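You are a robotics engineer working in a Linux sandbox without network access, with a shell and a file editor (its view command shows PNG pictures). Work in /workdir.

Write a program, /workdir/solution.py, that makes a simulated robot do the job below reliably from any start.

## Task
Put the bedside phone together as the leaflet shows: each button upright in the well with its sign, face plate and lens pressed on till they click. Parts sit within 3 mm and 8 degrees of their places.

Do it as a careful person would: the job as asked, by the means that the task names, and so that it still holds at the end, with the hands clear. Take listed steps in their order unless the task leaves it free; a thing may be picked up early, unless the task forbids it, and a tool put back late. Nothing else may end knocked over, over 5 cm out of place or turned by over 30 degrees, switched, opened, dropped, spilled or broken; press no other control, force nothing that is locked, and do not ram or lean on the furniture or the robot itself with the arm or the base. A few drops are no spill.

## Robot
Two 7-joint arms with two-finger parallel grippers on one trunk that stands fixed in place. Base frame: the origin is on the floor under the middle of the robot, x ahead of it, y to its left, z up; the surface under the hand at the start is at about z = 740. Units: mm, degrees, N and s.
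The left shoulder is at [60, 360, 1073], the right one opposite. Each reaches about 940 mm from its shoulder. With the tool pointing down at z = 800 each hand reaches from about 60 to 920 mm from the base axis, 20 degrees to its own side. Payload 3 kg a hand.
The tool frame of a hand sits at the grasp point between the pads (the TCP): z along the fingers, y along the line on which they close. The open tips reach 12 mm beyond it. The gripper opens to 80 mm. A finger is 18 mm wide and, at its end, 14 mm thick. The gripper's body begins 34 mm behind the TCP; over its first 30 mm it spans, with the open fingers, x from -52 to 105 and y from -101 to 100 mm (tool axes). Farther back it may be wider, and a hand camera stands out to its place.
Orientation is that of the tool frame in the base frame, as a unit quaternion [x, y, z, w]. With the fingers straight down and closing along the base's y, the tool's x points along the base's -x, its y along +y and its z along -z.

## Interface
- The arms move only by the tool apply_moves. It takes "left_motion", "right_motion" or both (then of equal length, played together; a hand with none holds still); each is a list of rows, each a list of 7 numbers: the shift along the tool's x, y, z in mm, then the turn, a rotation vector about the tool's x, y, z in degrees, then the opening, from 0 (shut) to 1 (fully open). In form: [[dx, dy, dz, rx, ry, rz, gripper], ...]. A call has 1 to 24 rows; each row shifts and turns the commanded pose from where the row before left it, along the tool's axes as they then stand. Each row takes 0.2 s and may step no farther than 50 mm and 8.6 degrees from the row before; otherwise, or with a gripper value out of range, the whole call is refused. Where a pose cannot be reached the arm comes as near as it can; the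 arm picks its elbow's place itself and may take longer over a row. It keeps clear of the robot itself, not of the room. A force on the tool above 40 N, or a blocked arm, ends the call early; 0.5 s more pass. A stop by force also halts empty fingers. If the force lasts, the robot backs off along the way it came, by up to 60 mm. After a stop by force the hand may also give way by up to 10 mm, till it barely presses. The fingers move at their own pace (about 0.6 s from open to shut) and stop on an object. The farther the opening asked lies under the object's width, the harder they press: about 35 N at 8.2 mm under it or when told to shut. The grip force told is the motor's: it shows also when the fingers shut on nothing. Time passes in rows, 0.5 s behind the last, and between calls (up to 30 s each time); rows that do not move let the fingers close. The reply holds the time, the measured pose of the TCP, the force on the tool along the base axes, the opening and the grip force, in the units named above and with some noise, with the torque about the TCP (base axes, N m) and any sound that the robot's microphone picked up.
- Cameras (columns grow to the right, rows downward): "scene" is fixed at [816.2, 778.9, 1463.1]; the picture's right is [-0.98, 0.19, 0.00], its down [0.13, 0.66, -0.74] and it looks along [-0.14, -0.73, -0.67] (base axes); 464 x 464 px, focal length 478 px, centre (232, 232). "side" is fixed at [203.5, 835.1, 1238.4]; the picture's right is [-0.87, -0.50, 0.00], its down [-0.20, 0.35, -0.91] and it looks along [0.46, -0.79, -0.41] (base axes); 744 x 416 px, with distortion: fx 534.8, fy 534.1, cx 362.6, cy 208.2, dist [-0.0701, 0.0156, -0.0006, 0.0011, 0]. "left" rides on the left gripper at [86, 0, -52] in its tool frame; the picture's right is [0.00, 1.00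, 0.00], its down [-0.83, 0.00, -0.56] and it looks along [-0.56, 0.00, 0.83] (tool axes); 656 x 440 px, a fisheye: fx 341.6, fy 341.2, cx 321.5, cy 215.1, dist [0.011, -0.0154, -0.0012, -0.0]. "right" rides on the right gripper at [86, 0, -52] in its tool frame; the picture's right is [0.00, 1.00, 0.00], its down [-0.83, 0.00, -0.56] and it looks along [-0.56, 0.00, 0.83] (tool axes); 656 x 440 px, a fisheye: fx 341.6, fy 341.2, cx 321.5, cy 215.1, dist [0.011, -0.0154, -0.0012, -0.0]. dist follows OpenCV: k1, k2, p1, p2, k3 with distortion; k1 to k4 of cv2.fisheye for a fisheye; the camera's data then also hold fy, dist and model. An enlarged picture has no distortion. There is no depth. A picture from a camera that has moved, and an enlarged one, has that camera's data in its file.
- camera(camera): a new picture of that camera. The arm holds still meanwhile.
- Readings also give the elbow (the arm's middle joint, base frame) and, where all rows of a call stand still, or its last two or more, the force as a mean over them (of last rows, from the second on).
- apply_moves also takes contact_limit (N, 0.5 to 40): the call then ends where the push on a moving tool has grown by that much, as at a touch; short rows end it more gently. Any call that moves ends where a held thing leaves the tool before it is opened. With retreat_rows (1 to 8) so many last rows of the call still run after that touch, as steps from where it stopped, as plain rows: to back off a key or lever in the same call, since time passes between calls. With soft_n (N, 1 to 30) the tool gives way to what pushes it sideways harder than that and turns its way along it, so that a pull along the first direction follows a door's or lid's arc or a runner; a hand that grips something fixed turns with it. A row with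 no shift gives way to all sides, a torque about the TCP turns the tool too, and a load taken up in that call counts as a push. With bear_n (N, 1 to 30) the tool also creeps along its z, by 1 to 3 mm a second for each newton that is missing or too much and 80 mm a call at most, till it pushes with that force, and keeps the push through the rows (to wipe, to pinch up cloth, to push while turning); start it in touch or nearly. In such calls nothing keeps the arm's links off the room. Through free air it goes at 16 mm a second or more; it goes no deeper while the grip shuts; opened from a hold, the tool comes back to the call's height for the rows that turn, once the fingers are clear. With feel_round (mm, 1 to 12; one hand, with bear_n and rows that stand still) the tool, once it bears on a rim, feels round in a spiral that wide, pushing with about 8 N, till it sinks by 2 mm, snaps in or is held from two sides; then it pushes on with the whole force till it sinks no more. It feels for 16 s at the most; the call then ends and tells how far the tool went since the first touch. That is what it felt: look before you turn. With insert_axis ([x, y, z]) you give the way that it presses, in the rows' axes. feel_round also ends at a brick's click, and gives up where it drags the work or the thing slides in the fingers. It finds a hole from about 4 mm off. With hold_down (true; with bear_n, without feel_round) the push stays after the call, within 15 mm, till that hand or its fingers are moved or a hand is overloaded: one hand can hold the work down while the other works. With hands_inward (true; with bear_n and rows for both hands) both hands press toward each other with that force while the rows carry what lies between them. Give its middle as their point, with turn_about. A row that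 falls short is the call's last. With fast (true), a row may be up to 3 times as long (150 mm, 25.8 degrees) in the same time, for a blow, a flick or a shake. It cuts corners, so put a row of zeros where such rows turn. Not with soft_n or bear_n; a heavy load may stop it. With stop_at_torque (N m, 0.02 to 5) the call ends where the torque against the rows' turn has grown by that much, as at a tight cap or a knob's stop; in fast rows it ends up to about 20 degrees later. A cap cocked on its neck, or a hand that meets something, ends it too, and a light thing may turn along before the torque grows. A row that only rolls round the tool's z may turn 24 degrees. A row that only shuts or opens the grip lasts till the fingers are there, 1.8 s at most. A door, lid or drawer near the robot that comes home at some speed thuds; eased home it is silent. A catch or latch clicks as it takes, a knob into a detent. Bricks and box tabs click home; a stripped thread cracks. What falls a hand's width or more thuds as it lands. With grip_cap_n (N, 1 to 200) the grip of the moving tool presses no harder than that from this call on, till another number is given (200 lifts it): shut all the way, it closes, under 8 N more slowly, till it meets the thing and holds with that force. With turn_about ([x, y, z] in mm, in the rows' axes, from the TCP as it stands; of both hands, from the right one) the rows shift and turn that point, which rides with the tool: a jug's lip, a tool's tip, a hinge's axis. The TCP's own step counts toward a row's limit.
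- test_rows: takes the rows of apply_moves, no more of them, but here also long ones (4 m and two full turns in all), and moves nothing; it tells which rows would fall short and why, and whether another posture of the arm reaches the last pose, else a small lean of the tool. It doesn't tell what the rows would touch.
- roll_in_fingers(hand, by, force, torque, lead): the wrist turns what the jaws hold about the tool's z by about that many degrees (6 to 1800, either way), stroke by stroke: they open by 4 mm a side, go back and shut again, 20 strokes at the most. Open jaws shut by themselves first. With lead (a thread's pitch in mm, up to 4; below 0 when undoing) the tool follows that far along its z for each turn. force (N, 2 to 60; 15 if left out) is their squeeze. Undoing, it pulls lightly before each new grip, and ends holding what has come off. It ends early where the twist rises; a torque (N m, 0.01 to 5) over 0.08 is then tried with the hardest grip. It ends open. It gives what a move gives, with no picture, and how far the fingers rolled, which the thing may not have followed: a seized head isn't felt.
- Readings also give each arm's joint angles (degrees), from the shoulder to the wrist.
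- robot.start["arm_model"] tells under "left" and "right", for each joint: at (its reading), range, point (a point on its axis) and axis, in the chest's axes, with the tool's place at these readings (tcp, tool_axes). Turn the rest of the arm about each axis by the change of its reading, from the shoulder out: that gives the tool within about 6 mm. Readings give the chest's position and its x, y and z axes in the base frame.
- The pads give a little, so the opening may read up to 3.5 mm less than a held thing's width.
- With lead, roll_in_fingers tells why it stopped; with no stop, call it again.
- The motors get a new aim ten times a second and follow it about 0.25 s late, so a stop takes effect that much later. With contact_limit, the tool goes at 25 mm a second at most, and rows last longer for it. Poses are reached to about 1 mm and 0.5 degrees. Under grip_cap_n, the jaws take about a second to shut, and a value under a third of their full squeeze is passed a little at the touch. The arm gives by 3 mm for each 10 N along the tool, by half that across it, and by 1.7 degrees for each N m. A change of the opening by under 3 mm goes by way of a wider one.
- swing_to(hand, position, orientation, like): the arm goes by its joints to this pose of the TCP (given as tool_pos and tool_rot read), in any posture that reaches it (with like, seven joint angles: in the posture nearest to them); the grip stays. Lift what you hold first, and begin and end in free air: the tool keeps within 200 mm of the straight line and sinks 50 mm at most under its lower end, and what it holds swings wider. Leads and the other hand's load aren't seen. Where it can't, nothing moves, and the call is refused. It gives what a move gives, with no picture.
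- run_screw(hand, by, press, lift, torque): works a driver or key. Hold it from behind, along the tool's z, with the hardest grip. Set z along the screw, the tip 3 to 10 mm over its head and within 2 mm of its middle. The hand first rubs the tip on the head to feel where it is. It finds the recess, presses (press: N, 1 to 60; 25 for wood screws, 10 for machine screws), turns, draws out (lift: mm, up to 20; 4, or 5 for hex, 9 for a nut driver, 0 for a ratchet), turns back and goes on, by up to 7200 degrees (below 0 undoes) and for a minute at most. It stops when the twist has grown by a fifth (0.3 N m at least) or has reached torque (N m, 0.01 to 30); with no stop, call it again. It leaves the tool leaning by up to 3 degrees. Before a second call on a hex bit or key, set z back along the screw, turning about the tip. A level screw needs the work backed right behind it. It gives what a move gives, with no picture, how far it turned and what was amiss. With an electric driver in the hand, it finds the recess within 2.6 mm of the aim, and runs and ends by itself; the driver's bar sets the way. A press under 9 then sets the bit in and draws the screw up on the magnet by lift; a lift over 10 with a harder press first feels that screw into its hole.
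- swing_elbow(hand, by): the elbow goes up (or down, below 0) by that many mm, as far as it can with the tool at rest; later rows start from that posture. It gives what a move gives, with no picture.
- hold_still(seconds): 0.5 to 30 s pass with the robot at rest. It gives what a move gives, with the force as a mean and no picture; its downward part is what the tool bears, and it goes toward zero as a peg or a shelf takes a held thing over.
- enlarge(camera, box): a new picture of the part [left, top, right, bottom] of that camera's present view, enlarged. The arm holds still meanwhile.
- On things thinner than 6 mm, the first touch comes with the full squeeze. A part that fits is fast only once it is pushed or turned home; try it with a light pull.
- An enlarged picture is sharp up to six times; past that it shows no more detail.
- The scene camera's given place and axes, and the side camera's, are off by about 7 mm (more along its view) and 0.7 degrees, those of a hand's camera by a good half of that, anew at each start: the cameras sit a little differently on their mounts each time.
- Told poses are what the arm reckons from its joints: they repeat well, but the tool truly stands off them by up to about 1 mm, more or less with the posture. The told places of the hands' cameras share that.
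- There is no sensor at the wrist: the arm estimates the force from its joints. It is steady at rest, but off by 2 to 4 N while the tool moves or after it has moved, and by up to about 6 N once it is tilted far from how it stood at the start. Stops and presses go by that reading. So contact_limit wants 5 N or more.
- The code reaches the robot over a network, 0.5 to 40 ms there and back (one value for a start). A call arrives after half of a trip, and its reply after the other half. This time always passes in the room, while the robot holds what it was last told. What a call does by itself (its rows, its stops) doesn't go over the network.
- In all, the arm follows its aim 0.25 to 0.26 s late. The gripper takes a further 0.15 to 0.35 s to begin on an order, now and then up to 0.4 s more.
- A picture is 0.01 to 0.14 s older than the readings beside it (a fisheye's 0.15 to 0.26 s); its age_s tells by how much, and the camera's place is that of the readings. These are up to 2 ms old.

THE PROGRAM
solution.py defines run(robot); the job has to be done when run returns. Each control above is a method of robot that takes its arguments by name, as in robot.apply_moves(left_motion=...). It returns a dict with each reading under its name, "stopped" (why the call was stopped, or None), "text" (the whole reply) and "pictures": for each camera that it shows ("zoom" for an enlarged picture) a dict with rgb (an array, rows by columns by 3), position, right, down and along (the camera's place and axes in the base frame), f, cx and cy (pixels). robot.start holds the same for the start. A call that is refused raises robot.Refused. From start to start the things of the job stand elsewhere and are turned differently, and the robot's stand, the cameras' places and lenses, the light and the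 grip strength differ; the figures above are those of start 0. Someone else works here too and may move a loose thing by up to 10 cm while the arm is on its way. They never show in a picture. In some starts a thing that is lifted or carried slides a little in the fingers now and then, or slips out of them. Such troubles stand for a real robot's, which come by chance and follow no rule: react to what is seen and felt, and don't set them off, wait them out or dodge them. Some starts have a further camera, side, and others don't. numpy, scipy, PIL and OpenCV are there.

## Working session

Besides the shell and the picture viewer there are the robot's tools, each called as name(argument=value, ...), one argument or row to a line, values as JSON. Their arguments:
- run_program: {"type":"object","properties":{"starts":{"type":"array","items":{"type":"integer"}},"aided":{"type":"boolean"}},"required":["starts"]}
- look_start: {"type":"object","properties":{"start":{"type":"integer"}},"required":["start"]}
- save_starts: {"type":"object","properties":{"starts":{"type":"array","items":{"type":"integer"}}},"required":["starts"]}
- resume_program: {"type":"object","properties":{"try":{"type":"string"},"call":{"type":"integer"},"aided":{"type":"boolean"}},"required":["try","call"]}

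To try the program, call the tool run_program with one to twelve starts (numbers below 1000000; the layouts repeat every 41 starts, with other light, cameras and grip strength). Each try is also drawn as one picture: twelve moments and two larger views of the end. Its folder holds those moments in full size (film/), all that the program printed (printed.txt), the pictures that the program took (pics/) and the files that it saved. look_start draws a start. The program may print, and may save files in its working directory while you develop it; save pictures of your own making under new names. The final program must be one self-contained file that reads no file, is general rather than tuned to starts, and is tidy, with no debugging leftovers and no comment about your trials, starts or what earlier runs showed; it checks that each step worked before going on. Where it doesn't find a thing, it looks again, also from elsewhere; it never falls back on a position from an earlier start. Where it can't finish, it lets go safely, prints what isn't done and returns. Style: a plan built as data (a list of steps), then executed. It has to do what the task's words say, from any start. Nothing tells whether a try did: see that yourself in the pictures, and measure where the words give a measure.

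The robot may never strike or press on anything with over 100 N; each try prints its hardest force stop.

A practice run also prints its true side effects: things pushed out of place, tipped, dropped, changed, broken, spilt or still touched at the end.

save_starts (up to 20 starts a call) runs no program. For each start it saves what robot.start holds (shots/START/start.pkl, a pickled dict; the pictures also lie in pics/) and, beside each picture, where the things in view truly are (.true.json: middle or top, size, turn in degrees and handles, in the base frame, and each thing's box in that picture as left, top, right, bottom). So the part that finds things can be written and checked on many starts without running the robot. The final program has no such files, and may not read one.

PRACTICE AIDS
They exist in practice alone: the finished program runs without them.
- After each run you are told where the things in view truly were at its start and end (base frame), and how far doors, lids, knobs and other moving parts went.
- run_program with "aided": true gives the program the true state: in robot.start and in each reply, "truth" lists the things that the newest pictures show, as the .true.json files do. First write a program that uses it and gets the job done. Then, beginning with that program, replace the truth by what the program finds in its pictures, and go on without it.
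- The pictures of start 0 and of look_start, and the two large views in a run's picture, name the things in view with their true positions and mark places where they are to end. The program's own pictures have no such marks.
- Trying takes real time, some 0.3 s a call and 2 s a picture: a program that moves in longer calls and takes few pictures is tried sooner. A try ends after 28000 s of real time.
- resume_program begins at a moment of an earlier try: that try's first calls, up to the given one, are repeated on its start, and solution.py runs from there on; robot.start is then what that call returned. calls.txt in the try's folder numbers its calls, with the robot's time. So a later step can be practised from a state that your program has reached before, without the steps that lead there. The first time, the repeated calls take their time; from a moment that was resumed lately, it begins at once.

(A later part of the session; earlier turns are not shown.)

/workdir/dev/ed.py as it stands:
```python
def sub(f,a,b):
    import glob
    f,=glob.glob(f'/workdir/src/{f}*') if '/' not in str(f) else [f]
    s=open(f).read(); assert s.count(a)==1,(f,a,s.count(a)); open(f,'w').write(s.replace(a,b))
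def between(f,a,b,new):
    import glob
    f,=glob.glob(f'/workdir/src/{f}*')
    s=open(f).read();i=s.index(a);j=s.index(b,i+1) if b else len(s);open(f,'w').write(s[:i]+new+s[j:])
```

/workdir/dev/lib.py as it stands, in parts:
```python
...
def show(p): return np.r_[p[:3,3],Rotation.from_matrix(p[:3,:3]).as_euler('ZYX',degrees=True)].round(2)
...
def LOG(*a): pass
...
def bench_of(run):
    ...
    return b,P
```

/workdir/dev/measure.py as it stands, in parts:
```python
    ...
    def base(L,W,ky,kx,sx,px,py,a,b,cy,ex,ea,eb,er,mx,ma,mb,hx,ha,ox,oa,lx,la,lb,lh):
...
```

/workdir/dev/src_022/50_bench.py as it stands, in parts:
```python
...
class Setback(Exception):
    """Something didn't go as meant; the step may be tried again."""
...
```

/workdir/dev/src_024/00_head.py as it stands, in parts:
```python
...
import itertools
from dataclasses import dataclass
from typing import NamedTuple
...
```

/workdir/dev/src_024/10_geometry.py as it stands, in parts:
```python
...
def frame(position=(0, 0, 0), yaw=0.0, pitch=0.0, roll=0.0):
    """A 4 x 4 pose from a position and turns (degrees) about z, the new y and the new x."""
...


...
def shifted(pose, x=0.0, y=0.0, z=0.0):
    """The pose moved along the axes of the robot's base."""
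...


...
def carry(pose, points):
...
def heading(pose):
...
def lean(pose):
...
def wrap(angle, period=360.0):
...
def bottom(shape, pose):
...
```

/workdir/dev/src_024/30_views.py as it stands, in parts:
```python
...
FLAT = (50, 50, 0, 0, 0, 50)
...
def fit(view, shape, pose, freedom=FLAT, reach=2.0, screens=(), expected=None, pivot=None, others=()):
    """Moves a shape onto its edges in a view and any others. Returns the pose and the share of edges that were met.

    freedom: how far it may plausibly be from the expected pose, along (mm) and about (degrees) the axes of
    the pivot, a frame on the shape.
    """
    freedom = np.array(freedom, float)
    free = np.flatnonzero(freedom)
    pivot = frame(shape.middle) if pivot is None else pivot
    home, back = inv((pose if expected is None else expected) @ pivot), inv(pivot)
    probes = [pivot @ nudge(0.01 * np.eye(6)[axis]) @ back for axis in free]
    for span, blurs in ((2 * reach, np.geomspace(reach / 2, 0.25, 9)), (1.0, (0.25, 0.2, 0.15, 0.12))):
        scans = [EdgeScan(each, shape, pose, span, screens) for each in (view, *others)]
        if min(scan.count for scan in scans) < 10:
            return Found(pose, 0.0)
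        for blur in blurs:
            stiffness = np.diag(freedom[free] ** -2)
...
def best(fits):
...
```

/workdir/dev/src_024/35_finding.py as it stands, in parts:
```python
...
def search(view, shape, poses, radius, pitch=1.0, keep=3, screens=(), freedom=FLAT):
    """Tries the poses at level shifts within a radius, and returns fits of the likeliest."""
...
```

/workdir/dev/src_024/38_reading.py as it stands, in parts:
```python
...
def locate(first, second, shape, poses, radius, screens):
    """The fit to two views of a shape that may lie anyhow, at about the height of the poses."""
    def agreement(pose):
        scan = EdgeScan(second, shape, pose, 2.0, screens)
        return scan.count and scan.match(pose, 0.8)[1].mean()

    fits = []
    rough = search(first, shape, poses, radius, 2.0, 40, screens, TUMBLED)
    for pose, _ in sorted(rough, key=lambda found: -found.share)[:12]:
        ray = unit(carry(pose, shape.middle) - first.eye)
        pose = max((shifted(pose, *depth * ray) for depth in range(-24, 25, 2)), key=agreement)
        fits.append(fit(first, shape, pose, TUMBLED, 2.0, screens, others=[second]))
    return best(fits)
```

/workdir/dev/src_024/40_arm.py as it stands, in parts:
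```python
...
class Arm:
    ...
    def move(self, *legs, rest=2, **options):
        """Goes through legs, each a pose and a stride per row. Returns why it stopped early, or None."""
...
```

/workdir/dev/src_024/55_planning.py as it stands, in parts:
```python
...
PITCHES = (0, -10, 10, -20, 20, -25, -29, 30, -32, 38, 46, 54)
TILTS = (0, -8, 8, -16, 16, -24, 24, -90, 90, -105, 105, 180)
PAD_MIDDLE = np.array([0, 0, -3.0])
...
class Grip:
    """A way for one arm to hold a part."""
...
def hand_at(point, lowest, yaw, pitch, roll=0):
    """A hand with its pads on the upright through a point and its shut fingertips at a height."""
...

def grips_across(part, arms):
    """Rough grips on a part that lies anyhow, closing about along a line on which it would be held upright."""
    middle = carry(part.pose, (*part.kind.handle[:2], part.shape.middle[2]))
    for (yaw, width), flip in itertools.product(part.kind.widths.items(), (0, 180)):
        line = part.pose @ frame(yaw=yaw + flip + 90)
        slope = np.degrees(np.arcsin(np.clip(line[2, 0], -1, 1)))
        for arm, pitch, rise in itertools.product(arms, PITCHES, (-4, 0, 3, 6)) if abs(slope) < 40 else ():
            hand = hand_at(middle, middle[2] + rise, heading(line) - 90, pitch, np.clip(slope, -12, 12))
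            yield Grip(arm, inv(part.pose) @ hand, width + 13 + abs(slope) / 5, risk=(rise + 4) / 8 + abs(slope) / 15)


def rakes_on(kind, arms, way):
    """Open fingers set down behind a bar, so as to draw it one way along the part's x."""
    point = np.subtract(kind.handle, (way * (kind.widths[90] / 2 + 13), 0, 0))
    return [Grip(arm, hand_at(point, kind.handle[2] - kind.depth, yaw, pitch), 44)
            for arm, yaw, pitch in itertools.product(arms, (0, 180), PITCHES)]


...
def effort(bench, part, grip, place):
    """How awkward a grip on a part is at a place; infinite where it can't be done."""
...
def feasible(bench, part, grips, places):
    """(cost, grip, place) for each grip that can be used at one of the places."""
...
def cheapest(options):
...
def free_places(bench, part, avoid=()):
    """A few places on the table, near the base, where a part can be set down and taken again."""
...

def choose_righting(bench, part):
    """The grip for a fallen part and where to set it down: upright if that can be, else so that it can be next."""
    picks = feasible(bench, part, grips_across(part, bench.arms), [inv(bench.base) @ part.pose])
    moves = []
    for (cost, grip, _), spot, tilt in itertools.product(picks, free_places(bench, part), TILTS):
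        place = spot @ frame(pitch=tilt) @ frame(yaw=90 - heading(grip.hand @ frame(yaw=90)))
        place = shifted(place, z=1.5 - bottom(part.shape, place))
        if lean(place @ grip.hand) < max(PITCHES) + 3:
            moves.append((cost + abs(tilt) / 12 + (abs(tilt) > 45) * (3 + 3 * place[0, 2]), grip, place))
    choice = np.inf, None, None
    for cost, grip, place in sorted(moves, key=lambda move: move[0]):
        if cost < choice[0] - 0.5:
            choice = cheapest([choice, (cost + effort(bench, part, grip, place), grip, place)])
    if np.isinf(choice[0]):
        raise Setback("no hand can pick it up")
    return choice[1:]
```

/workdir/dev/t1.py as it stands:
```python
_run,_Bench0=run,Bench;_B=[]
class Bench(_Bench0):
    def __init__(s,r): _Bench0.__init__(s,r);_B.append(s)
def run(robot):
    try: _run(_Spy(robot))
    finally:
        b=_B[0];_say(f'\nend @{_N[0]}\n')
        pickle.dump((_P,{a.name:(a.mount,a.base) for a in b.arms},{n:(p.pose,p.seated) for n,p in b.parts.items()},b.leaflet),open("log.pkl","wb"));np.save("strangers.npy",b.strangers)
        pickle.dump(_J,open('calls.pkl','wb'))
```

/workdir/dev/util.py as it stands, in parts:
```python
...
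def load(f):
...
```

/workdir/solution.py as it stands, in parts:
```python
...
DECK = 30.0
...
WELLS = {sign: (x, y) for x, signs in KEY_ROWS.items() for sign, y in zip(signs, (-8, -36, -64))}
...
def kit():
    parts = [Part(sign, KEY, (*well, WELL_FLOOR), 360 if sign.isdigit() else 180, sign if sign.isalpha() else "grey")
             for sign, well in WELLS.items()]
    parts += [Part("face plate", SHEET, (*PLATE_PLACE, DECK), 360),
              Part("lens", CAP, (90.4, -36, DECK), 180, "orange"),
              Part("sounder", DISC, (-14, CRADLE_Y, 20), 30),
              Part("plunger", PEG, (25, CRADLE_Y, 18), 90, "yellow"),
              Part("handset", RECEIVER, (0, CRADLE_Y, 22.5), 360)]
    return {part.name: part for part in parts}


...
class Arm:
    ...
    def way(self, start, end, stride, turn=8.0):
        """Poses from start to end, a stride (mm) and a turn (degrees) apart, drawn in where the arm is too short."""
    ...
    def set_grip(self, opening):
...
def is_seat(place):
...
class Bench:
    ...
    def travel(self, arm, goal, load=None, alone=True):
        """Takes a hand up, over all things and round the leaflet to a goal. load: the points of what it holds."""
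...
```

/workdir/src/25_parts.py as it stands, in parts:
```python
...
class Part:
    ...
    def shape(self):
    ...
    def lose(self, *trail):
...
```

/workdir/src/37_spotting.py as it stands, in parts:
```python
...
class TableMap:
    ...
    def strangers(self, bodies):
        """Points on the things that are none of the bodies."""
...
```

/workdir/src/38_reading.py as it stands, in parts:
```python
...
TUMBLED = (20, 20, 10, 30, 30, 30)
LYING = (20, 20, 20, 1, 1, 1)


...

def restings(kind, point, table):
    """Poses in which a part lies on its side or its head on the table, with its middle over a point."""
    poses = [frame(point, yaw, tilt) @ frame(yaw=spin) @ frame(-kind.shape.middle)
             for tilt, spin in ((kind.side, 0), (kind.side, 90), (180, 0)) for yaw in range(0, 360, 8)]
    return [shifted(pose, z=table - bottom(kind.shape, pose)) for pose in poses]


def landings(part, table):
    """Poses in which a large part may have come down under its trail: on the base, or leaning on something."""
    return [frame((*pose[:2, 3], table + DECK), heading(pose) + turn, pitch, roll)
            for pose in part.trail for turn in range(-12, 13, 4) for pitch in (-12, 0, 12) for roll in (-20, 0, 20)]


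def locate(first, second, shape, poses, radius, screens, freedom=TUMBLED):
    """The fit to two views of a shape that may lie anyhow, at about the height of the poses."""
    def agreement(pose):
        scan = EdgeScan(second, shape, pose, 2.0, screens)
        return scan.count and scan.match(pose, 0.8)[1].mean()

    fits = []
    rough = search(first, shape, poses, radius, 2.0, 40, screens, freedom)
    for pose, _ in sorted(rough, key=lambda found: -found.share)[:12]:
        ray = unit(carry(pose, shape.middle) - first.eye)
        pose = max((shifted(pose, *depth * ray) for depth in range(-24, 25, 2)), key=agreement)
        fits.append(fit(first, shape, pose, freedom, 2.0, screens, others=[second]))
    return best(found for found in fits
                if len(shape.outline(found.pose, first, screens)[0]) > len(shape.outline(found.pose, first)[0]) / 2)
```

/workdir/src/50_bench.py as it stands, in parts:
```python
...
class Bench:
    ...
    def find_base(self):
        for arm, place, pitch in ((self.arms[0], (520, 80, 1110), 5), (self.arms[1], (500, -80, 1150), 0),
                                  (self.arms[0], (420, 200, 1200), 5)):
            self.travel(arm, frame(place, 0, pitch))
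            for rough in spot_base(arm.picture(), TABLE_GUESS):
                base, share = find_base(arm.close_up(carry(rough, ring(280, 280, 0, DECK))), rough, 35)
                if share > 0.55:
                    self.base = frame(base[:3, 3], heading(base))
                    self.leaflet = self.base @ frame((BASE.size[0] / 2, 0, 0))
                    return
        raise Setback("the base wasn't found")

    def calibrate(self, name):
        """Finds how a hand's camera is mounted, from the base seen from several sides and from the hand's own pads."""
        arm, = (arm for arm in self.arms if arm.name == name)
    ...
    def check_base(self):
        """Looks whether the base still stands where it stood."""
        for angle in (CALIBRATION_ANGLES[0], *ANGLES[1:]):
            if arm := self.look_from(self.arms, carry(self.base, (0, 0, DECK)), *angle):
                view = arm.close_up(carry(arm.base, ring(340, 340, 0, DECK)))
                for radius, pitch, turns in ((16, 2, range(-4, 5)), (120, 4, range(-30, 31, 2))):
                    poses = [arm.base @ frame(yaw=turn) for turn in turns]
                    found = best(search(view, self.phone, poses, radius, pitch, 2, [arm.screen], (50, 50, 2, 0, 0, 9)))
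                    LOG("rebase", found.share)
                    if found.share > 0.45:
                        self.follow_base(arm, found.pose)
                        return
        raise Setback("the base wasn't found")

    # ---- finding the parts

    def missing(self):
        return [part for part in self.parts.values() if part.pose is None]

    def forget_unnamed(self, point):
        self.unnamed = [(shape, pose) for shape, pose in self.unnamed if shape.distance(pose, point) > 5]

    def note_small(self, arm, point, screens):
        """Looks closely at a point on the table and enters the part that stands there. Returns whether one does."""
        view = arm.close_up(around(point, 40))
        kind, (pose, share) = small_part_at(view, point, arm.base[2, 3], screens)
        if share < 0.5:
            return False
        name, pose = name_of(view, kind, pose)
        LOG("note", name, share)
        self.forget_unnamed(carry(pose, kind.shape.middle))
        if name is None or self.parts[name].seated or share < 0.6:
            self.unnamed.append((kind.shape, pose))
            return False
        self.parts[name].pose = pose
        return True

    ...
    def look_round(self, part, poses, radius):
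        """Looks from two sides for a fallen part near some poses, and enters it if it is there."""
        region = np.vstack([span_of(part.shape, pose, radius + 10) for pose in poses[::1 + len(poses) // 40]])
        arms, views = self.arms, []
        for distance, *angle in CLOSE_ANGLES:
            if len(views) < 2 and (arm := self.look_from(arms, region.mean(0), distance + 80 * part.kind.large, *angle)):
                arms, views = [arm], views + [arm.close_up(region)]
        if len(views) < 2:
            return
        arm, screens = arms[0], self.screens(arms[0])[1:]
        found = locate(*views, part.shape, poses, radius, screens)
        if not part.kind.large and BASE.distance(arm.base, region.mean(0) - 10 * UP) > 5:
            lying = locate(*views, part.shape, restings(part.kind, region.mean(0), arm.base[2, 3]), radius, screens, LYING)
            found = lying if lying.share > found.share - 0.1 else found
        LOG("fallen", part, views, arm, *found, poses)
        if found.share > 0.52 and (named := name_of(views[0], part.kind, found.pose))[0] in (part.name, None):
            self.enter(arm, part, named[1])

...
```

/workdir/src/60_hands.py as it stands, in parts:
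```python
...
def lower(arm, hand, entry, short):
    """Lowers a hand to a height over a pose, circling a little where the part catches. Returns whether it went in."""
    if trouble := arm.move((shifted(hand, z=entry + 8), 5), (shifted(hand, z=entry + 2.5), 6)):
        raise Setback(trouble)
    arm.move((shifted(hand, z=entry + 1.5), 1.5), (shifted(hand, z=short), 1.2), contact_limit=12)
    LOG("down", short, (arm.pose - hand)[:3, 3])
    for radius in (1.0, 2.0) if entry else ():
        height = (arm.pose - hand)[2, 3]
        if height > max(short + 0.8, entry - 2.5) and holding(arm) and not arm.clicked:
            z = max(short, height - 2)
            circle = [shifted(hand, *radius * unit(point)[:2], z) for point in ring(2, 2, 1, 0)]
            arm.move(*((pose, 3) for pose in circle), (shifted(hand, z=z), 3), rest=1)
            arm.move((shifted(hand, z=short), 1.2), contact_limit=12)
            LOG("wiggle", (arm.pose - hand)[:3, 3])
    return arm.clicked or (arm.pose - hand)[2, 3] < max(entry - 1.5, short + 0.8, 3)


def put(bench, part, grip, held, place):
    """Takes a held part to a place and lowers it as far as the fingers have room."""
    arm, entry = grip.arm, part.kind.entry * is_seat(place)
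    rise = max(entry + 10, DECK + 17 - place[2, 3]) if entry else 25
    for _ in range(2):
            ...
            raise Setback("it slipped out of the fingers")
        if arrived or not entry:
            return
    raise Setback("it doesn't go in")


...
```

```bash
cd /workdir; cat > /tmp/e.py <<'E'
import sys;sys.path.insert(0,'dev')
from ed import *
sub('30','''    the pivot, a frame on the shape.''','''    the pivot. That is a frame on the shape, level and in its middle unless one is given.''')
sub('30','''pivot = frame(shape.middle) if pivot is None else pivot''','''pivot = inv(pose) @ frame(carry(pose, shape.middle), heading(pose)) if pivot is None else pivot''')
sub('38','LYING = (20, 20, 20, 1, 1, 1)\n','')
sub('38','screens, freedom=TUMBLED):','screens):')
sub('38','2.0, 40, screens, freedom)','2.0, 40, screens, TUMBLED)')
sub('38','pose, freedom, 2.0, screens, others','pose, TUMBLED, 2.0, screens, others')
between('38','def restings','def landings','''def lying_at(first, second, kind, point, table, screens):
    """The fit to two views of a part that lies on its side or its head on the table, about under a point."""
    poses = [frame(point, yaw, tilt) @ frame(yaw=spin) @ frame(-kind.shape.middle)
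             for tilt, spin in ((kind.side, 0), (kind.side, 90), (180, 0)) for yaw in range(0, 360, 8)]
    poses = [shifted(pose, z=table - bottom(kind.shape, pose)) for pose in poses]
    return best(fit(first, kind.shape, pose, FLAT, 2.0, screens, others=[second])
                for pose, _ in search(first, kind.shape, poses, 15, 1.0, 20, screens))


''')
sub('50','''lying = locate(*views, part.shape, restings(part.kind, region.mean(0), arm.base[2, 3]), radius, screens, LYING)''',
'''lying = lying_at(*views, part.kind, region.mean(0), arm.base[2, 3], screens)''')
sub('50','''                        return
        raise Setback("the base wasn't found")

    # ---- finding the parts''','''                        return

    # ---- finding the parts''')
sub('50','"""Looks whether the base still stands where it stood."""','"""Looks whether the base has moved, and follows it."""')
between('55','def grips_across','def rakes_on','''def grips_across(part, arms):
    """Rough grips on a part that lies anyhow, closing about along one of its own axes."""
    kind = part.kind
    middle = carry(part.pose, (*kind.handle[:2], part.shape.middle[2]))
    top = carry(part.pose, [kind.handle] if kind.large else part.shape.corners)[:, 2].max()
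    widths = kind.widths if kind.large else {90: part.shape.size[0], **kind.widths}
    for (yaw, width), flip, pitch, depth in itertools.product(widths.items(), (0, 180), PITCHES, (13, 10.5, 8, 5)):
        line = part.pose @ frame(yaw=yaw + flip + 90)
        slope = np.degrees(np.arcsin(np.clip(line[2, 0], -1, 1)))
        hold = depth - abs(slope) / 8 - min(abs(pitch) / 6, 4)
        if abs(slope) < 40 and hold > 3.5:
            hand = hand_at(middle, top - depth, heading(line) - 90, pitch, np.clip(slope, -12, 12))
            gape, risk = round(width + 13 + abs(slope) / 5), (7 / hold) ** 2 + abs(slope) / 15
            yield from (Grip(arm, inv(part.pose) @ hand, gape, risk=risk) for arm in arms)


''')
between('55','def choose_righting',None,'''def settings(part, grip, spots, tilts):
    """(cost, place) of each way to set a gripped part down on a spot, leaning about the line of the grip."""
    for tilt in tilts:
        turned = frame(pitch=tilt) @ frame(yaw=90 - heading(grip.hand @ frame(yaw=90)))
        turned = shifted(turned, z=1.5 - bottom(part.shape, turned))
        if min(PITCHES) - 3 < -np.degrees(np.arctan2(*(turned @ grip.hand)[2, [0, 2]])) < max(PITCHES) + 3:
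            yield from ((abs(wrap(tilt, 90)) / part.shape.size[0] * 1.5, spot @ turned) for spot in spots)


def rightings(bench, part, spots, tilts):
    """(cost, grip, place) of the ways to take a fallen part and set it down at one of some tilts, the best first."""
    grips = {grip: list(settings(part, grip, spots, tilts)) for grip in grips_across(part, bench.arms)}
    picks = feasible(bench, part, filter(grips.get, grips), [inv(bench.base) @ part.pose])
    moves = [(first + second, grip, place) for first, grip, _ in picks for second, place in grips[grip]]
    for cost, grip, place in sorted(moves, key=lambda move: move[0]):
        if (cost := cost + effort(bench, part, grip, place)) < np.inf:
            yield cost, grip, place


def choose_righting(bench, part):
    """The grip for a fallen part and where to set it down: upright if that can be, else so that it can be next."""
    def upright(pose):
        return cheapest(itertools.islice(rightings(bench, replace(part, pose=pose), spots, TILTS), 30))

    spots, side = free_places(bench, part), part.kind.side
    _, grip, place = upright(part.pose)
    if grip is None:
        moves = itertools.islice(rightings(bench, part, spots, (-side, side)), 40)
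        _, grip, place = cheapest((cost + min(50, upright(bench.base @ shifted(place, z=-1.5))[0]), grip, place)
                                  for cost, grip, place in moves)
    if grip is None:
        part.lose(part.pose)
        raise Setback("no hand can pick it up")
    return grip, place


''')
sub('55','TILTS = (0, -8, 8, -16, 16, -24, 24, -90, 90, -105, 105, 180)','TILTS = (0, -8, 8, -16, 16, -24, 24)')
sub('00','import dataclass','import dataclass, replace')
E
python /tmp/e.py; grep -n "part is not but\|but)" src/50_bench.py
```

```text
39:                               if part is not but and part.pose is not None and not part.seated]
43:        seated = [part for part in self.parts.values() if part.seated and part is not but]
44:        return [(BASE, base)] + [(part.shape, base @ frame(part.seat)) for part in seated] + self.loose(but)
48:        return [arm.screen] + [(shape, pose, -0.3 if shape is BASE else 1) for shape, pose in self.bodies(arm.base, but)]
54:        for other, place in self.bodies(base, but):
```

```bash
cd /workdir; cat > /tmp/e.py <<'E'
import sys;sys.path.insert(0,'dev')
from ed import *
between('55','def grips_across','def rakes_on','''def grips_across(kind, pose, arms):
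    """Rough grips on a part that lies anyhow, closing about along one of its own axes."""
    middle = carry(pose, (*kind.handle[:2], kind.shape.middle[2]))
    top = carry(pose, [kind.handle] if kind.large else kind.shape.corners)[:, 2].max()
    widths = kind.widths if kind.large else {90: kind.shape.size[0], **kind.widths}
    for (yaw, width), flip, pitch, depth in itertools.product(widths.items(), (0, 180), PITCHES, (13, 10.5, 8, 5)):
        line = pose @ frame(yaw=yaw + flip + 90)
        slope = np.degrees(np.arcsin(np.clip(line[2, 0], -1, 1)))
        hold = depth - abs(slope) / 8 - min(abs(pitch) / 6, 4)
        if abs(slope) < 40 and hold > 3.5:
            hand = hand_at(middle, top - depth, heading(line) - 90, pitch, np.clip(slope, -12, 12))
            gape, risk = round(width + 13 + abs(slope) / 5), (7 / hold) ** 2 + abs(slope) / 15
            yield from (Grip(arm, inv(pose) @ hand, gape, risk=risk) for arm in arms)


''')
between('55','def settings',None,'''def settings(shape, grip, spots, tilts):
    """(cost, place) of each way to set a gripped shape down on a spot, tilted about the line of the grip."""
    for tilt in tilts:
        turned = frame(pitch=tilt) @ frame(yaw=90 - heading(grip.hand @ frame(yaw=90)))
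        turned = shifted(turned, z=1.5 - bottom(shape, turned))
        pitch = -np.degrees(np.arctan2(*(turned @ grip.hand)[2, [0, 2]]))
        if min(PITCHES) - 3 < pitch < max(PITCHES) + 3:
            yield from ((abs(wrap(tilt, 90)) / 12, spot @ turned) for spot in spots)


def rightings(bench, part, here, spots, tilts):
    """(cost, grip, place) of ways to take a fallen part and set it down at one of some tilts, the likeliest first."""
    grips = {grip: list(settings(part.shape, grip, spots, tilts)) for grip in grips_across(part.kind, here, bench.arms)}
    picks = feasible(bench, part, filter(grips.get, grips), [here])
    moves = [(first + second, grip, place) for first, grip, _ in picks for second, place in grips[grip]]
    for cost, grip, place in sorted(moves, key=lambda move: move[0]):
        if (cost := cost + effort(bench, part, grip, place)) < np.inf:
            yield cost, grip, place


def choose_righting(bench, part):
    """The grip for a fallen part and where to set it down: upright if that can be, else so that it can be next."""
    def upright(place):
        return cheapest(itertools.islice(rightings(bench, part, place, spots, TILTS), 40))

    here, spots, side = inv(bench.base) @ part.pose, free_places(bench, part), part.kind.side
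    _, grip, place = upright(here)
    if grip is None and not part.kind.large:
        moves = itertools.islice(rightings(bench, part, here, spots, (-side, side, 180)), 60)
        _, grip, place = cheapest((cost + min(50, upright(shifted(place, z=-1.5))[0]), grip, place)
                                  for cost, grip, place in moves)
    if grip is None:
        part.lose(part.pose)
        raise Setback("no hand can pick it up")
    return grip, place


''')
sub('60','''    if trouble := arm.move((shifted(hand, z=entry + 8), 5), (shifted(hand, z=entry + 2.5), 6)):
        raise Setback(trouble)
    arm.move((shifted(hand, z=entry + 1.5), 1.5), (shifted(hand, z=short), 1.2), contact_limit=12)
''','''    if arm.move((shifted(hand, z=entry + 8), 5), (shifted(hand, z=entry + 2.5), 5.5), contact_limit=12):
        LOG("early", (arm.pose - hand)[:3, 3])
        return not entry and (arm.pose - hand)[2, 3] < 8
    arm.move((shifted(hand, z=entry + 1.5), 1.5), (shifted(hand, z=short), 1.2), contact_limit=12)
''')
sub('60','''        if arrived or not entry:
            return
    raise Setback("it doesn't go in")''','''        if arrived:
            return
        if not entry:
            bench.unnamed.append((part.shape, goal))
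            break
    raise Setback("something is in its way")''')
E
python /tmp/e.py; cat > dev/f1.py <<'E'
from lib import *
import time,copy
b,P=bench_of('runs/024_start59')
b.maps=[];b.on_table=lambda p: (p[:,0]>450).all() and (p[:,0]<950).all() and (abs(p[:,1])<450).all();b.strangers=np.load('runs/024_start59/strangers.npy')
rng=np.random.default_rng(0)
for name in ('3','plunger','lens','sounder'):
  for tilt in (0,1,1,1,2):
    if name=='sounder' and tilt: continue
    p=b.parts[name];p.seated=False;k=p.kind
    pose=frame((rng.uniform(500,900),rng.choice([-200,-100,250]),0),rng.uniform(0,360),(k.side,k.side,180)[tilt])@frame(yaw=90*rng.integers(2)*(name!='lens'))
    p.pose=shifted(pose,z=b.base[2,3]-bottom(k.shape,pose));out=f'{name} {p.pose[:2,3].round()} up{p.pose[:3,2].round(1)}'
    for step in range(4):
        t=time.time()
        try: g,pl=choose_righting(b,p)
        except Setback as e: out+=' '+str(e);break
        H=p.pose@g.hand
        out+=f' | {time.time()-t:.0f}s {g.arm.name[0]} pick{show(H)[3:5].round()} risk{g.risk:.1f} put{show(pl@g.hand)[3:5].round()} lean{lean(pl):.0f}'
        p.pose=b.base@shifted(pl,z=-1.5)
        if lean(pl)<30: break
    print(out);p.seated=True
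E
OMP_NUM_THREADS=1 python dev/f1.py
```

```text
3 [ 755. -100.] up[ 1.   0.3 -0.1] | 24s r pick[15.  0.] risk0.3 put[90.  0.] lean97 | 0s r pick[90. 54.] risk0.6 put[-180.  -27.] lean16
3 [ 507. -200.] up[ 0.8 -0.5 -0.1] | 1s r pick[-31.  54.] risk0.6 put[-180.  -27.] lean16
3 [743. 250.] up[-1.  -0.3 -0.1] no hand can pick it up
3 [ 874. -200.] up[ 1.   0.  -0.1] | 19s r pick[  1. -20.] risk0.5 put[ 90. -20.] lean97 | 0s r pick[90. 54.] risk0.6 put[-180.  -27.] lean16
3 [ 843. -100.] up[-0. -0. -1.] | 8s r pick[ -7. -20.] risk0.5 put[-180.  -20.] lean180 | 8s l pick[-90.   0.] risk0.3 put[ 0. -0.] lean180 | 8s l pick[-180.    0.] risk0.3 put[ 0. -0.] lean180 | 8s l pick[0. 0.] risk0.3 put[0. 0.] lean180
plunger [ 570. -200.] up[-1.  -0.3  0. ] | 1s l pick[ 15. -10.] risk0.6 put[45. 56.] lean24
plunger [ 620. -100.] up[1.  0.2 0. ] | 0s r pick[-170.  -29.] risk1.2 put[90. 53.] lean8
plunger [ 550. -200.] up[-0.6 -0.8  0. ] | 23s l pick[-127.    0.] risk0.8 put[0. 0.] lean90 | 1s r pick[-0. 46.] risk1.2 put[-180.  -28.] lean16
plunger [746. 250.] up[ 1. -0.  0.] no hand can pick it up
plunger [ 892. -100.] up[-0. -0. -1.] no hand can pick it up
lens [775. 250.] up[0.7 0.8 0. ] | 1s l pick[-131.  -20.] risk1.0 put[45. 46.] lean24
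lens [789. 250.] up[-0.4  0.9  0. ] | 1s l pick[-68. -29.] risk1.2 put[ 0. 37.] lean24
lens [694. 250.] up[ 0.9 -0.4  0. ] | 33s l pick[-24.   0.] risk0.4 put[0. 0.] lean90 | 1s r pick[-0. 46.] risk0.6 put[-180.  -20.] lean24
lens [643. 250.] up[-0.4  0.9  0. ] | 1s l pick[-64. -20.] risk1.0 put[45. 46.] lean24
lens [ 738. -100.] up[-0.  0. -1.] | 8s r pick[51.  0.] risk0.4 put[ 0. -0.] lean180 | 8s l pick[0. 0.] risk0.4 put[0. 0.] lean180 | 8s l pick[-0.  0.] risk0.4 put[0. 0.] lean180 | 8s l pick[0. 0.] risk0.4 put[0. 0.] lean180
sounder [ 856. -200.] up[-0.7 -0.7  0. ] | 1s r pick[ 44. -32.] risk0.6 put[-45.  50.] lean8
```

```bash
cd /workdir; cat > /tmp/e.py <<'E'
import sys;sys.path.insert(0,'dev')
from ed import *
between('55','def choose_righting',None,'''def choose_righting(bench, part):
    """The grip for a fallen part and where to set it down: upright if that can be, else so that it can be next."""
    def options(place, tilts):
        return itertools.islice(rightings(bench, part, place, spots, tilts), 40)

    here, spots = inv(bench.base) @ part.pose, free_places(bench, part)
    upright = [tilt for tilt in TILTS if abs(tilt) < np.degrees(np.arctan2(*part.shape.size[::2])) - 9]
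    _, grip, place = cheapest(options(here, upright))
    for tilts in () if part.kind.large else ((-part.kind.side, part.kind.side), (180,)):
        if grip is None:
            _, grip, place = cheapest((cost + min(50, cheapest(options(shifted(place, z=-1.5), upright))[0]), grip, place)
                                      for cost, grip, place in options(here, tilts))
    if grip is None:
        part.lose(part.pose)
        raise Setback("no hand can pick it up")
    return grip, place


''')
E
python /tmp/e.py; cat > dev/t5.py <<'E'
_put=put;_F={};_R=[]
def put(bench,part,grip,held,place):
    arm=grip.arm
    if not _R:
        _R.append(np.random.default_rng(SEED+int(abs(sum(arm.robot.start['left_tool_pos']))*10)));r=_R[0]
        for n in [*r.choice(list(WELLS),3,replace=False),*r.choice(['face plate','lens','sounder','plunger','handset'],2,replace=False)]: _F[str(n)]=1
    r=_R[0]
    if part.name not in _F or not grip.width or not is_seat(place): return _put(bench,part,grip,held,place)
    _F.pop(part.name);entry=part.kind.entry
    goal=shifted(arm.base@place,z=max(entry+10,DECK+17-place[2,3]))@inv(held);load=carry(held,part.shape.corners)
    f=1 if r.random()<.4 else r.uniform(.3,1)
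    if f<1:
        W=arm.way(arm.aim,goal,5);hand=W[int(f*len(W))];hand=shifted(hand,z=arm.base[2,3]+54+np.ptp(load)/12-carry(hand,load)[:,2].min())
    else: hand=shifted(goal,*r.normal(0,1.5,2))
    bench.travel(arm,hand,load);tr=arm.trail
    LOG('DROP',f,carry(inv(arm.base)@hand@held,part.shape.middle))
    arm.set_grip(arm.opening+14);arm.move((shifted(hand,z=60),20));arm.set_grip(0);arm.trail=tr
    raise Setback('TEST DROP')
E
(cat src/*.py dev/w_log.py dev/t1.py; echo SEED=0; cat dev/t5.py) > solution.py; python -m pyflakes solution.py; python -c "import ast;ast.parse(open('solution.py').read())"
```

```text
python3.13: No module named pyflakes
```

run_program(
  starts=[42,44,46,47,48,51],
)

```text
start 42: the program ran to its end; ended at 994 s after 517 calls; force stops 0; side effects: none; picture: runs/025_start42/film.png
truly, at the start (base frame, mm): one button middle [523.0, -199.0, 751.0], turned 26.0 degrees; two button middle [615.0, -290.0, 751.0], turned -46.0 degrees; three button middle [815.0, -274.0, 751.0], turned 54.0 degrees; four button middle [510.0, -111.0, 751.0], turned 74.0 degrees; five button middle [582.0, -80.0, 751.0], turned 161.0 degrees; six button middle [495.0, -257.0, 751.0], turned 53.0 degrees; seven button middle [466.0, -207.0, 751.0], turned -148.0 degrees; eight button middle [452.0, -41.0, 751.0], turned 153.0 degrees; nine button middle [670.0, -237.0, 751.0], turned 16.0 degrees; star button middle [664.0, -183.0, 751.0], turned -11.0 degrees; zero button middle [425.0, -101.0, 751.0], turned 50.0 degrees; hash button middle [431.0, -252.0, 751.0], turned -136.0 degrees; red service button middle [445.0, 170.0, 751.0], turned -7.0 degrees; green service button middle [648.0, -126.0, 751.0], turned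 -59.0 degrees; blue service button middle [564.0, -293.0, 751.0], turned -123.0 degrees; hook plunger middle [489.0, 178.0, 752.0], turned 161.0 degrees
truly, at the end (base frame, mm): one button middle [623.0, 62.0, 771.0], turned -90.0 degrees; two button middle [623.0, 34.0, 771.0], turned -90.0 degrees; three button middle [623.0, 6.0, 771.0], turned -90.0 degrees; four button middle [599.0, 62.0, 771.0], turned -90.0 degrees; five button middle [599.0, 35.0, 771.0], turned -90.0 degrees; six button middle [599.0, 6.0, 771.0], turned -90.0 degrees; seven button middle [575.0, 63.0, 771.0], turned -90.0 degrees; eight button middle [575.0, 34.0, 771.0], turned -90.0 degrees; nine button middle [575.0, 6.0, 771.0], turned -90.0 degrees; star button middle [551.0, 63.0, 771.0], turned -91.0 degrees; zero button middle [551.0, 34.0, 771.0], turned -90.0 degrees; hash button middle [551.0, 7.0, 771.0], turned -90.0 degrees; red service button middle [683.0, 62.0, 771.0], turned 90.0 degrees; green service button middle [683.0, 35.0, 771.0], turned -90.0 degrees; blue service button middle [683.0, 6.0, 771.0], turned 90.0 degrees; hook plunger middle [650.0, 134.0, 770.0], turned -180.0 degrees
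put button 1 in its well: TEST DROP
put button 2 in its well: TEST DROP
put button 3 in its well: TEST DROP
lay the face plate on: TEST DROP
set the lens on: TEST DROP

start 44: the program ran to its end; ended at 856 s after 403 calls; force stops 0; side effects: none; picture: runs/025_start44/film.png
truly, at the start (base frame, mm): one button middle [575.0, -206.0, 751.0], turned 124.0 degrees; two button middle [740.0, -47.0, 751.0], turned -169.0 degrees; three button middle [723.0, -127.0, 751.0], turned 104.0 degrees; four button middle [876.0, -130.0, 751.0], turned -33.0 degrees; five button middle [501.0, 156.0, 751.0], turned -163.0 degrees; six button middle [563.0, 118.0, 751.0], turned -79.0 degrees; seven button middle [638.0, -67.0, 751.0], turned 162.0 degrees; eight button middle [673.0, -266.0, 751.0], turned 80.0 degrees; nine button middle [517.0, 226.0, 751.0], turned 72.0 degrees; star button middle [755.0, -225.0, 751.0], turned 40.0 degrees; zero button middle [543.0, -309.0, 751.0], turned 13.0 degrees; hash button middle [503.0, -66.0, 751.0], turned -164.0 degrees; red service button middle [560.0, -120.0, 751.0], turned -16.0 degrees; green service button middle [579.0, 47.0, 751.0], turned -41.0 degrees; blue service button middle [678.0, -190.0, 751.0], turned 123.0 degrees; hook plunger middle [559.0, 157.0, 752.0], turned -29.0 degrees
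truly, at the end (base frame, mm): one button middle [723.0, 112.0, 771.0], turned -90.0 degrees; two button middle [723.0, 84.0, 771.0], turned -90.0 degrees; three button middle [723.0, 56.0, 771.0], turned -90.0 degrees; four button middle [698.0, 112.0, 771.0], turned -90.0 degrees; five button middle [698.0, 85.0, 771.0], turned -90.0 degrees; six button middle [699.0, 56.0, 771.0], turned -90.0 degrees; seven button middle [674.0, 112.0, 771.0], turned -90.0 degrees; eight button middle [674.0, 85.0, 771.0], turned -90.0 degrees; nine button middle [675.0, 57.0, 771.0], turned -89.0 degrees; star button middle [651.0, 113.0, 771.0], turned -89.0 degrees; zero button middle [643.0, 87.0, 778.0], turned -115.0 degrees; hash button middle [503.0, -66.0, 751.0], turned -164.0 degrees; red service button middle [782.0, 113.0, 771.0], turned -90.0 degrees; green service button middle [783.0, 85.0, 771.0], turned 91.0 degrees; blue service button middle [783.0, 57.0, 771.0], turned 90.0 degrees; hook plunger middle [559.0, 157.0, 752.0], turned -29.0 degrees
put button 5 in its well: TEST DROP
put button 8 in its well: TEST DROP
put button 8 in its well: the fingers didn't get it
put button 0 in its well: TEST DROP
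put button 0 in its well: no hand can pick it up
put button 0 in its well: no hand can pick it up
put button 0 in its well: no hand can pick it up
not done: put button 0 in its well
not done: put button # in its well
not done: check the buttons
not done: lay the face plate on
not done: press the face plate till it clicks
not done: set the lens on
not done: press the lens till it clicks
not done: put the sounder in
not done: put the plunger in
not done: check the sounder and the plunger
not done: lay the handset in its cradle
not done: check the finished phone

start 46: the program ran to its end; ended at 362 s after 194 calls; force stops 0; side effects: none; picture: runs/025_start46/film.png
truly, at the start (base frame, mm): one button middle [667.0, -327.0, 751.0], turned 7.0 degrees; two button middle [920.0, -243.0, 751.0], turned -72.0 degrees; three button middle [543.0, -145.0, 751.0], turned -102.0 degrees; four button middle [616.0, -113.0, 751.0], turned 34.0 degrees; five button middle [577.0, 130.0, 751.0], turned 29.0 degrees; six button middle [644.0, -260.0, 751.0], turned 32.0 degrees; seven button middle [704.0, -453.0, 751.0], turned -160.0 degrees; eight button middle [779.0, -251.0, 751.0], turned 70.0 degrees; nine button middle [790.0, -162.0, 751.0], turned -65.0 degrees; star button middle [670.0, -124.0, 751.0], turned -141.0 degrees; zero button middle [608.0, -336.0, 751.0], turned -33.0 degrees; hash button middle [609.0, -209.0, 751.0], turned 49.0 degrees; red service button middle [552.0, -62.0, 751.0], turned -77.0 degrees; green service button middle [848.0, -153.0, 751.0], turned 156.0 degrees; blue service button middle [828.0, -273.0, 751.0], turned -106.0 degrees; hook plunger middle [573.0, 266.0, 752.0], turned -25.0 degrees
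truly, at the end (base frame, mm): one button middle [773.0, 12.0, 771.0], turned -90.0 degrees; two button middle [772.0, -16.0, 774.0], turned -90.0 degrees; three button middle [543.0, -145.0, 751.0], turned -102.0 degrees; four button middle [616.0, -113.0, 751.0], turned 34.0 degrees; five button middle [577.0, 130.0, 751.0], turned 29.0 degrees; six button middle [644.0, -260.0, 751.0], turned 32.0 degrees; seven button middle [704.0, -453.0, 751.0], turned -160.0 degrees; eight button middle [779.0, -251.0, 751.0], turned 70.0 degrees; nine button middle [790.0, -162.0, 751.0], turned -65.0 degrees; star button middle [670.0, -124.0, 751.0], turned -141.0 degrees; zero button middle [608.0, -336.0, 751.0], turned -33.0 degrees; hash button middle [609.0, -209.0, 751.0], turned 49.0 degrees; red service button middle [833.0, 12.0, 771.0], turned -90.0 degrees; green service button middle [833.0, -15.0, 771.0], turned 90.0 degrees; blue service button middle [833.0, -44.0, 771.0], turned -90.0 degrees; hook plunger middle [573.0, 266.0, 752.0], turned -25.0 degrees
put button red in its well: TEST DROP
put button 2 in its well: it doesn't sit right
put button 2 in its well: no hand can pick it up
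put button 2 in its well: no hand can pick it up
put button 2 in its well: no hand can pick it up
not done: put button 2 in its well
not done: put button 3 in its well
not done: put button 4 in its well
not done: put button 5 in its well
not done: put button 6 in its well
not done: put button 7 in its well
not done: put button 8 in its well
not done: put button 9 in its well
not done: put button * in its well
not done: put button 0 in its well
not done: put button # in its well
not done: check the buttons
not done: lay the face plate on
not done: press the face plate till it clicks
not done: set the lens on
not done: press the lens till it clicks
not done: put the sounder in
not done: put the plunger in
not done: check the sounder and the plunger
not done: lay the handset in its cradle
not done: check the finished phone

start 47: the program ran to its end; ended at 961 s after 498 calls; force stops 0; side effects: none; picture: runs/025_start47/film.png
truly, at the start (base frame, mm): one button middle [575.0, -260.0, 751.0], turned 94.0 degrees; two button middle [507.0, -232.0, 751.0], turned 122.0 degrees; three button middle [413.0, 34.0, 751.0], turned 65.0 degrees; four button middle [621.0, -77.0, 751.0], turned -9.0 degrees; five button middle [443.0, 173.0, 751.0], turned 39.0 degrees; six button middle [463.0, -184.0, 751.0], turned 2.0 degrees; seven button middle [460.0, 128.0, 751.0], turned -5.0 degrees; eight button middle [384.0, -208.0, 751.0], turned 35.0 degrees; nine button middle [714.0, -102.0, 751.0], turned 101.0 degrees; star button middle [448.0, -270.0, 751.0], turned 168.0 degrees; zero button middle [469.0, 81.0, 751.0], turned -30.0 degrees; hash button middle [728.0, -39.0, 751.0], turned 68.0 degrees; red service button middle [594.0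, -176.0, 751.0], turned -146.0 degrees; green service button middle [548.0, -316.0, 751.0], turned 4.0 degrees; blue service button middle [681.0, -47.0, 751.0], turned -91.0 degrees; hook plunger middle [488.0, 267.0, 752.0], turned 16.0 degrees
truly, at the end (base frame, mm): one button middle [623.0, 113.0, 771.0], turned -90.0 degrees; two button middle [623.0, 85.0, 771.0], turned -90.0 degrees; three button middle [624.0, 56.0, 771.0], turned -90.0 degrees; four button middle [599.0, 113.0, 771.0], turned -90.0 degrees; five button middle [599.0, 84.0, 771.0], turned -90.0 degrees; six button middle [599.0, 57.0, 771.0], turned -90.0 degrees; seven button middle [575.0, 112.0, 771.0], turned -90.0 degrees; eight button middle [575.0, 84.0, 771.0], turned -89.0 degrees; nine button middle [575.0, 57.0, 771.0], turned -90.0 degrees; star button middle [551.0, 112.0, 771.0], turned -90.0 degrees; zero button middle [551.0, 84.0, 771.0], turned -91.0 degrees; hash button middle [551.0, 56.0, 771.0], turned 90.0 degrees; red service button middle [683.0, 112.0, 771.0], turned 90.0 degrees; green service button middle [683.0, 85.0, 771.0], turned 90.0 degrees; blue service button middle [683.0, 57.0, 771.0], turned -90.0 degrees; hook plunger middle [651.0, 184.0, 770.0], turned 90.0 degrees
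put button red in its well: it isn't where it was
put button 9 in its well: TEST DROP
put button 0 in its well: TEST DROP
put button # in its well: TEST DROP
put the sounder in: stopped in row 9 (left hand): the held thing left the tool; the commanded pose is now the measured one
put the plunger in: TEST DROP

start 48: the program ran to its end; ended at 356 s after 179 calls; force stops 0; side effects: none; picture: runs/025_start48/film.png
truly, at the start (base frame, mm): one button middle [529.0, 12.0, 751.0], turned 9.0 degrees; two button middle [760.0, -185.0, 751.0], turned 141.0 degrees; three button middle [645.0, -8.0, 751.0], turned 7.0 degrees; four button middle [817.0, -98.0, 751.0], turned -66.0 degrees; five button middle [771.0, -124.0, 751.0], turned 175.0 degrees; six button middle [676.0, -293.0, 751.0], turned -8.0 degrees; seven button middle [636.0, -125.0, 751.0], turned 173.0 degrees; eight button middle [721.0, -133.0, 751.0], turned -34.0 degrees; nine button middle [804.0, -169.0, 751.0], turned 175.0 degrees; star button middle [631.0, -48.0, 751.0], turned -45.0 degrees; zero button middle [719.0, -282.0, 751.0], turned 105.0 degrees; hash button middle [630.0, -272.0, 751.0], turned -22.0 degrees; red service button middle [575.0, -52.0, 751.0], turned 75.0 degrees; green service button middle [582.0, 48.0, 751.0], turned -5.0 degrees; blue service button middle [685.0, -191.0, 751.0], turned 148.0 degrees; hook plunger middle [633.0, 138.0, 752.0], turned -180.0 degrees
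truly, at the end (base frame, mm): one button middle [529.0, 12.0, 751.0], turned 9.0 degrees; two button middle [760.0, -185.0, 751.0], turned 141.0 degrees; three button middle [645.0, -8.0, 751.0], turned 7.0 degrees; four button middle [817.0, -98.0, 751.0], turned -66.0 degrees; five button middle [771.0, -124.0, 751.0], turned 175.0 degrees; six button middle [676.0, -293.0, 751.0], turned -8.0 degrees; seven button middle [636.0, -125.0, 751.0], turned 173.0 degrees; eight button middle [721.0, -133.0, 751.0], turned -34.0 degrees; nine button middle [804.0, -169.0, 751.0], turned 175.0 degrees; star button middle [631.0, -48.0, 751.0], turned -45.0 degrees; zero button middle [719.0, -282.0, 751.0], turned 105.0 degrees; hash button middle [630.0, -272.0, 751.0], turned -22.0 degrees; red service button middle [833.0, 112.0, 771.0], turned -89.0 degrees; green service button middle [833.0, 84.0, 771.0], turned -90.0 degrees; blue service button middle [835.0, 56.0, 773.0], turned -90.0 degrees; hook plunger middle [633.0, 138.0, 752.0], turned -180.0 degrees
put button green in its well: it doesn't sit right
put button blue in its well: TEST DROP
put button blue in its well: no hand can pick it up
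put button blue in its well: no hand can pick it up
put button blue in its well: no hand can pick it up
not done: put button blue in its well
not done: put button 1 in its well
not done: put button 2 in its well
not done: put button 3 in its well
not done: put button 4 in its well
not done: put button 5 in its well
not done: put button 6 in its well
not done: put button 7 in its well
not done: put button 8 in its well
not done: put button 9 in its well
not done: put button * in its well
not done: put button 0 in its well
not done: put button # in its well
not done: check the buttons
not done: lay the face plate on
not done: press the face plate till it clicks
not done: set the lens on
not done: press the lens till it clicks
not done: put the sounder in
not done: put the plunger in
not done: check the sounder and the plunger
not done: lay the handset in its cradle
not done: check the finished phone

start 51: the program ran to its end; ended at 909 s after 486 calls; force stops 0; side effects: none; picture: runs/025_start51/film.png
truly, at the start (base frame, mm): one button middle [597.0, 3.0, 751.0], turned -131.0 degrees; two button middle [553.0, -255.0, 751.0], turned -138.0 degrees; three button middle [760.0, -233.0, 751.0], turned -166.0 degrees; four button middle [838.0, -224.0, 751.0], turned -36.0 degrees; five button middle [579.0, -209.0, 751.0], turned 52.0 degrees; six button middle [658.0, -144.0, 751.0], turned 138.0 degrees; seven button middle [614.0, -99.0, 751.0], turned -176.0 degrees; eight button middle [751.0, -292.0, 751.0], turned 110.0 degrees; nine button middle [542.0, 82.0, 751.0], turned 47.0 degrees; star button middle [798.0, -300.0, 751.0], turned -136.0 degrees; zero button middle [709.0, -278.0, 751.0], turned -111.0 degrees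; hash button middle [609.0, -342.0, 751.0], turned 65.0 degrees; red service button middle [758.0, -156.0, 751.0], turned -131.0 degrees; green service button middle [646.0, -407.0, 751.0], turned 39.0 degrees; blue service button middle [905.0, -350.0, 751.0], turned 43.0 degrees; hook plunger middle [598.0, 193.0, 752.0], turned 172.0 degrees
truly, at the end (base frame, mm): one button middle [773.0, 13.0, 771.0], turned -90.0 degrees; two button middle [773.0, -16.0, 771.0], turned -90.0 degrees; three button middle [773.0, -44.0, 771.0], turned -90.0 degrees; four button middle [750.0, 12.0, 771.0], turned -90.0 degrees; five button middle [750.0, -16.0, 771.0], turned -90.0 degrees; six button middle [749.0, -44.0, 771.0], turned -90.0 degrees; seven button middle [725.0, 12.0, 771.0], turned -91.0 degrees; eight button middle [725.0, -16.0, 771.0], turned -90.0 degrees; nine button middle [725.0, -44.0, 771.0], turned -90.0 degrees; star button middle [701.0, 12.0, 771.0], turned -90.0 degrees; zero button middle [702.0, -15.0, 771.0], turned -90.0 degrees; hash button middle [701.0, -44.0, 771.0], turned -90.0 degrees; red service button middle [833.0, 12.0, 771.0], turned -90.0 degrees; green service button middle [833.0, -16.0, 771.0], turned -90.0 degrees; blue service button middle [833.0, -44.0, 771.0], turned 90.0 degrees; hook plunger middle [800.0, 85.0, 770.0], turned 0.0 degrees
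put button blue in its well: TEST DROP
put button 6 in its well: TEST DROP
put button 9 in its well: TEST DROP
put the plunger in: TEST DROP
lay the handset in its cradle: TEST DROP
```

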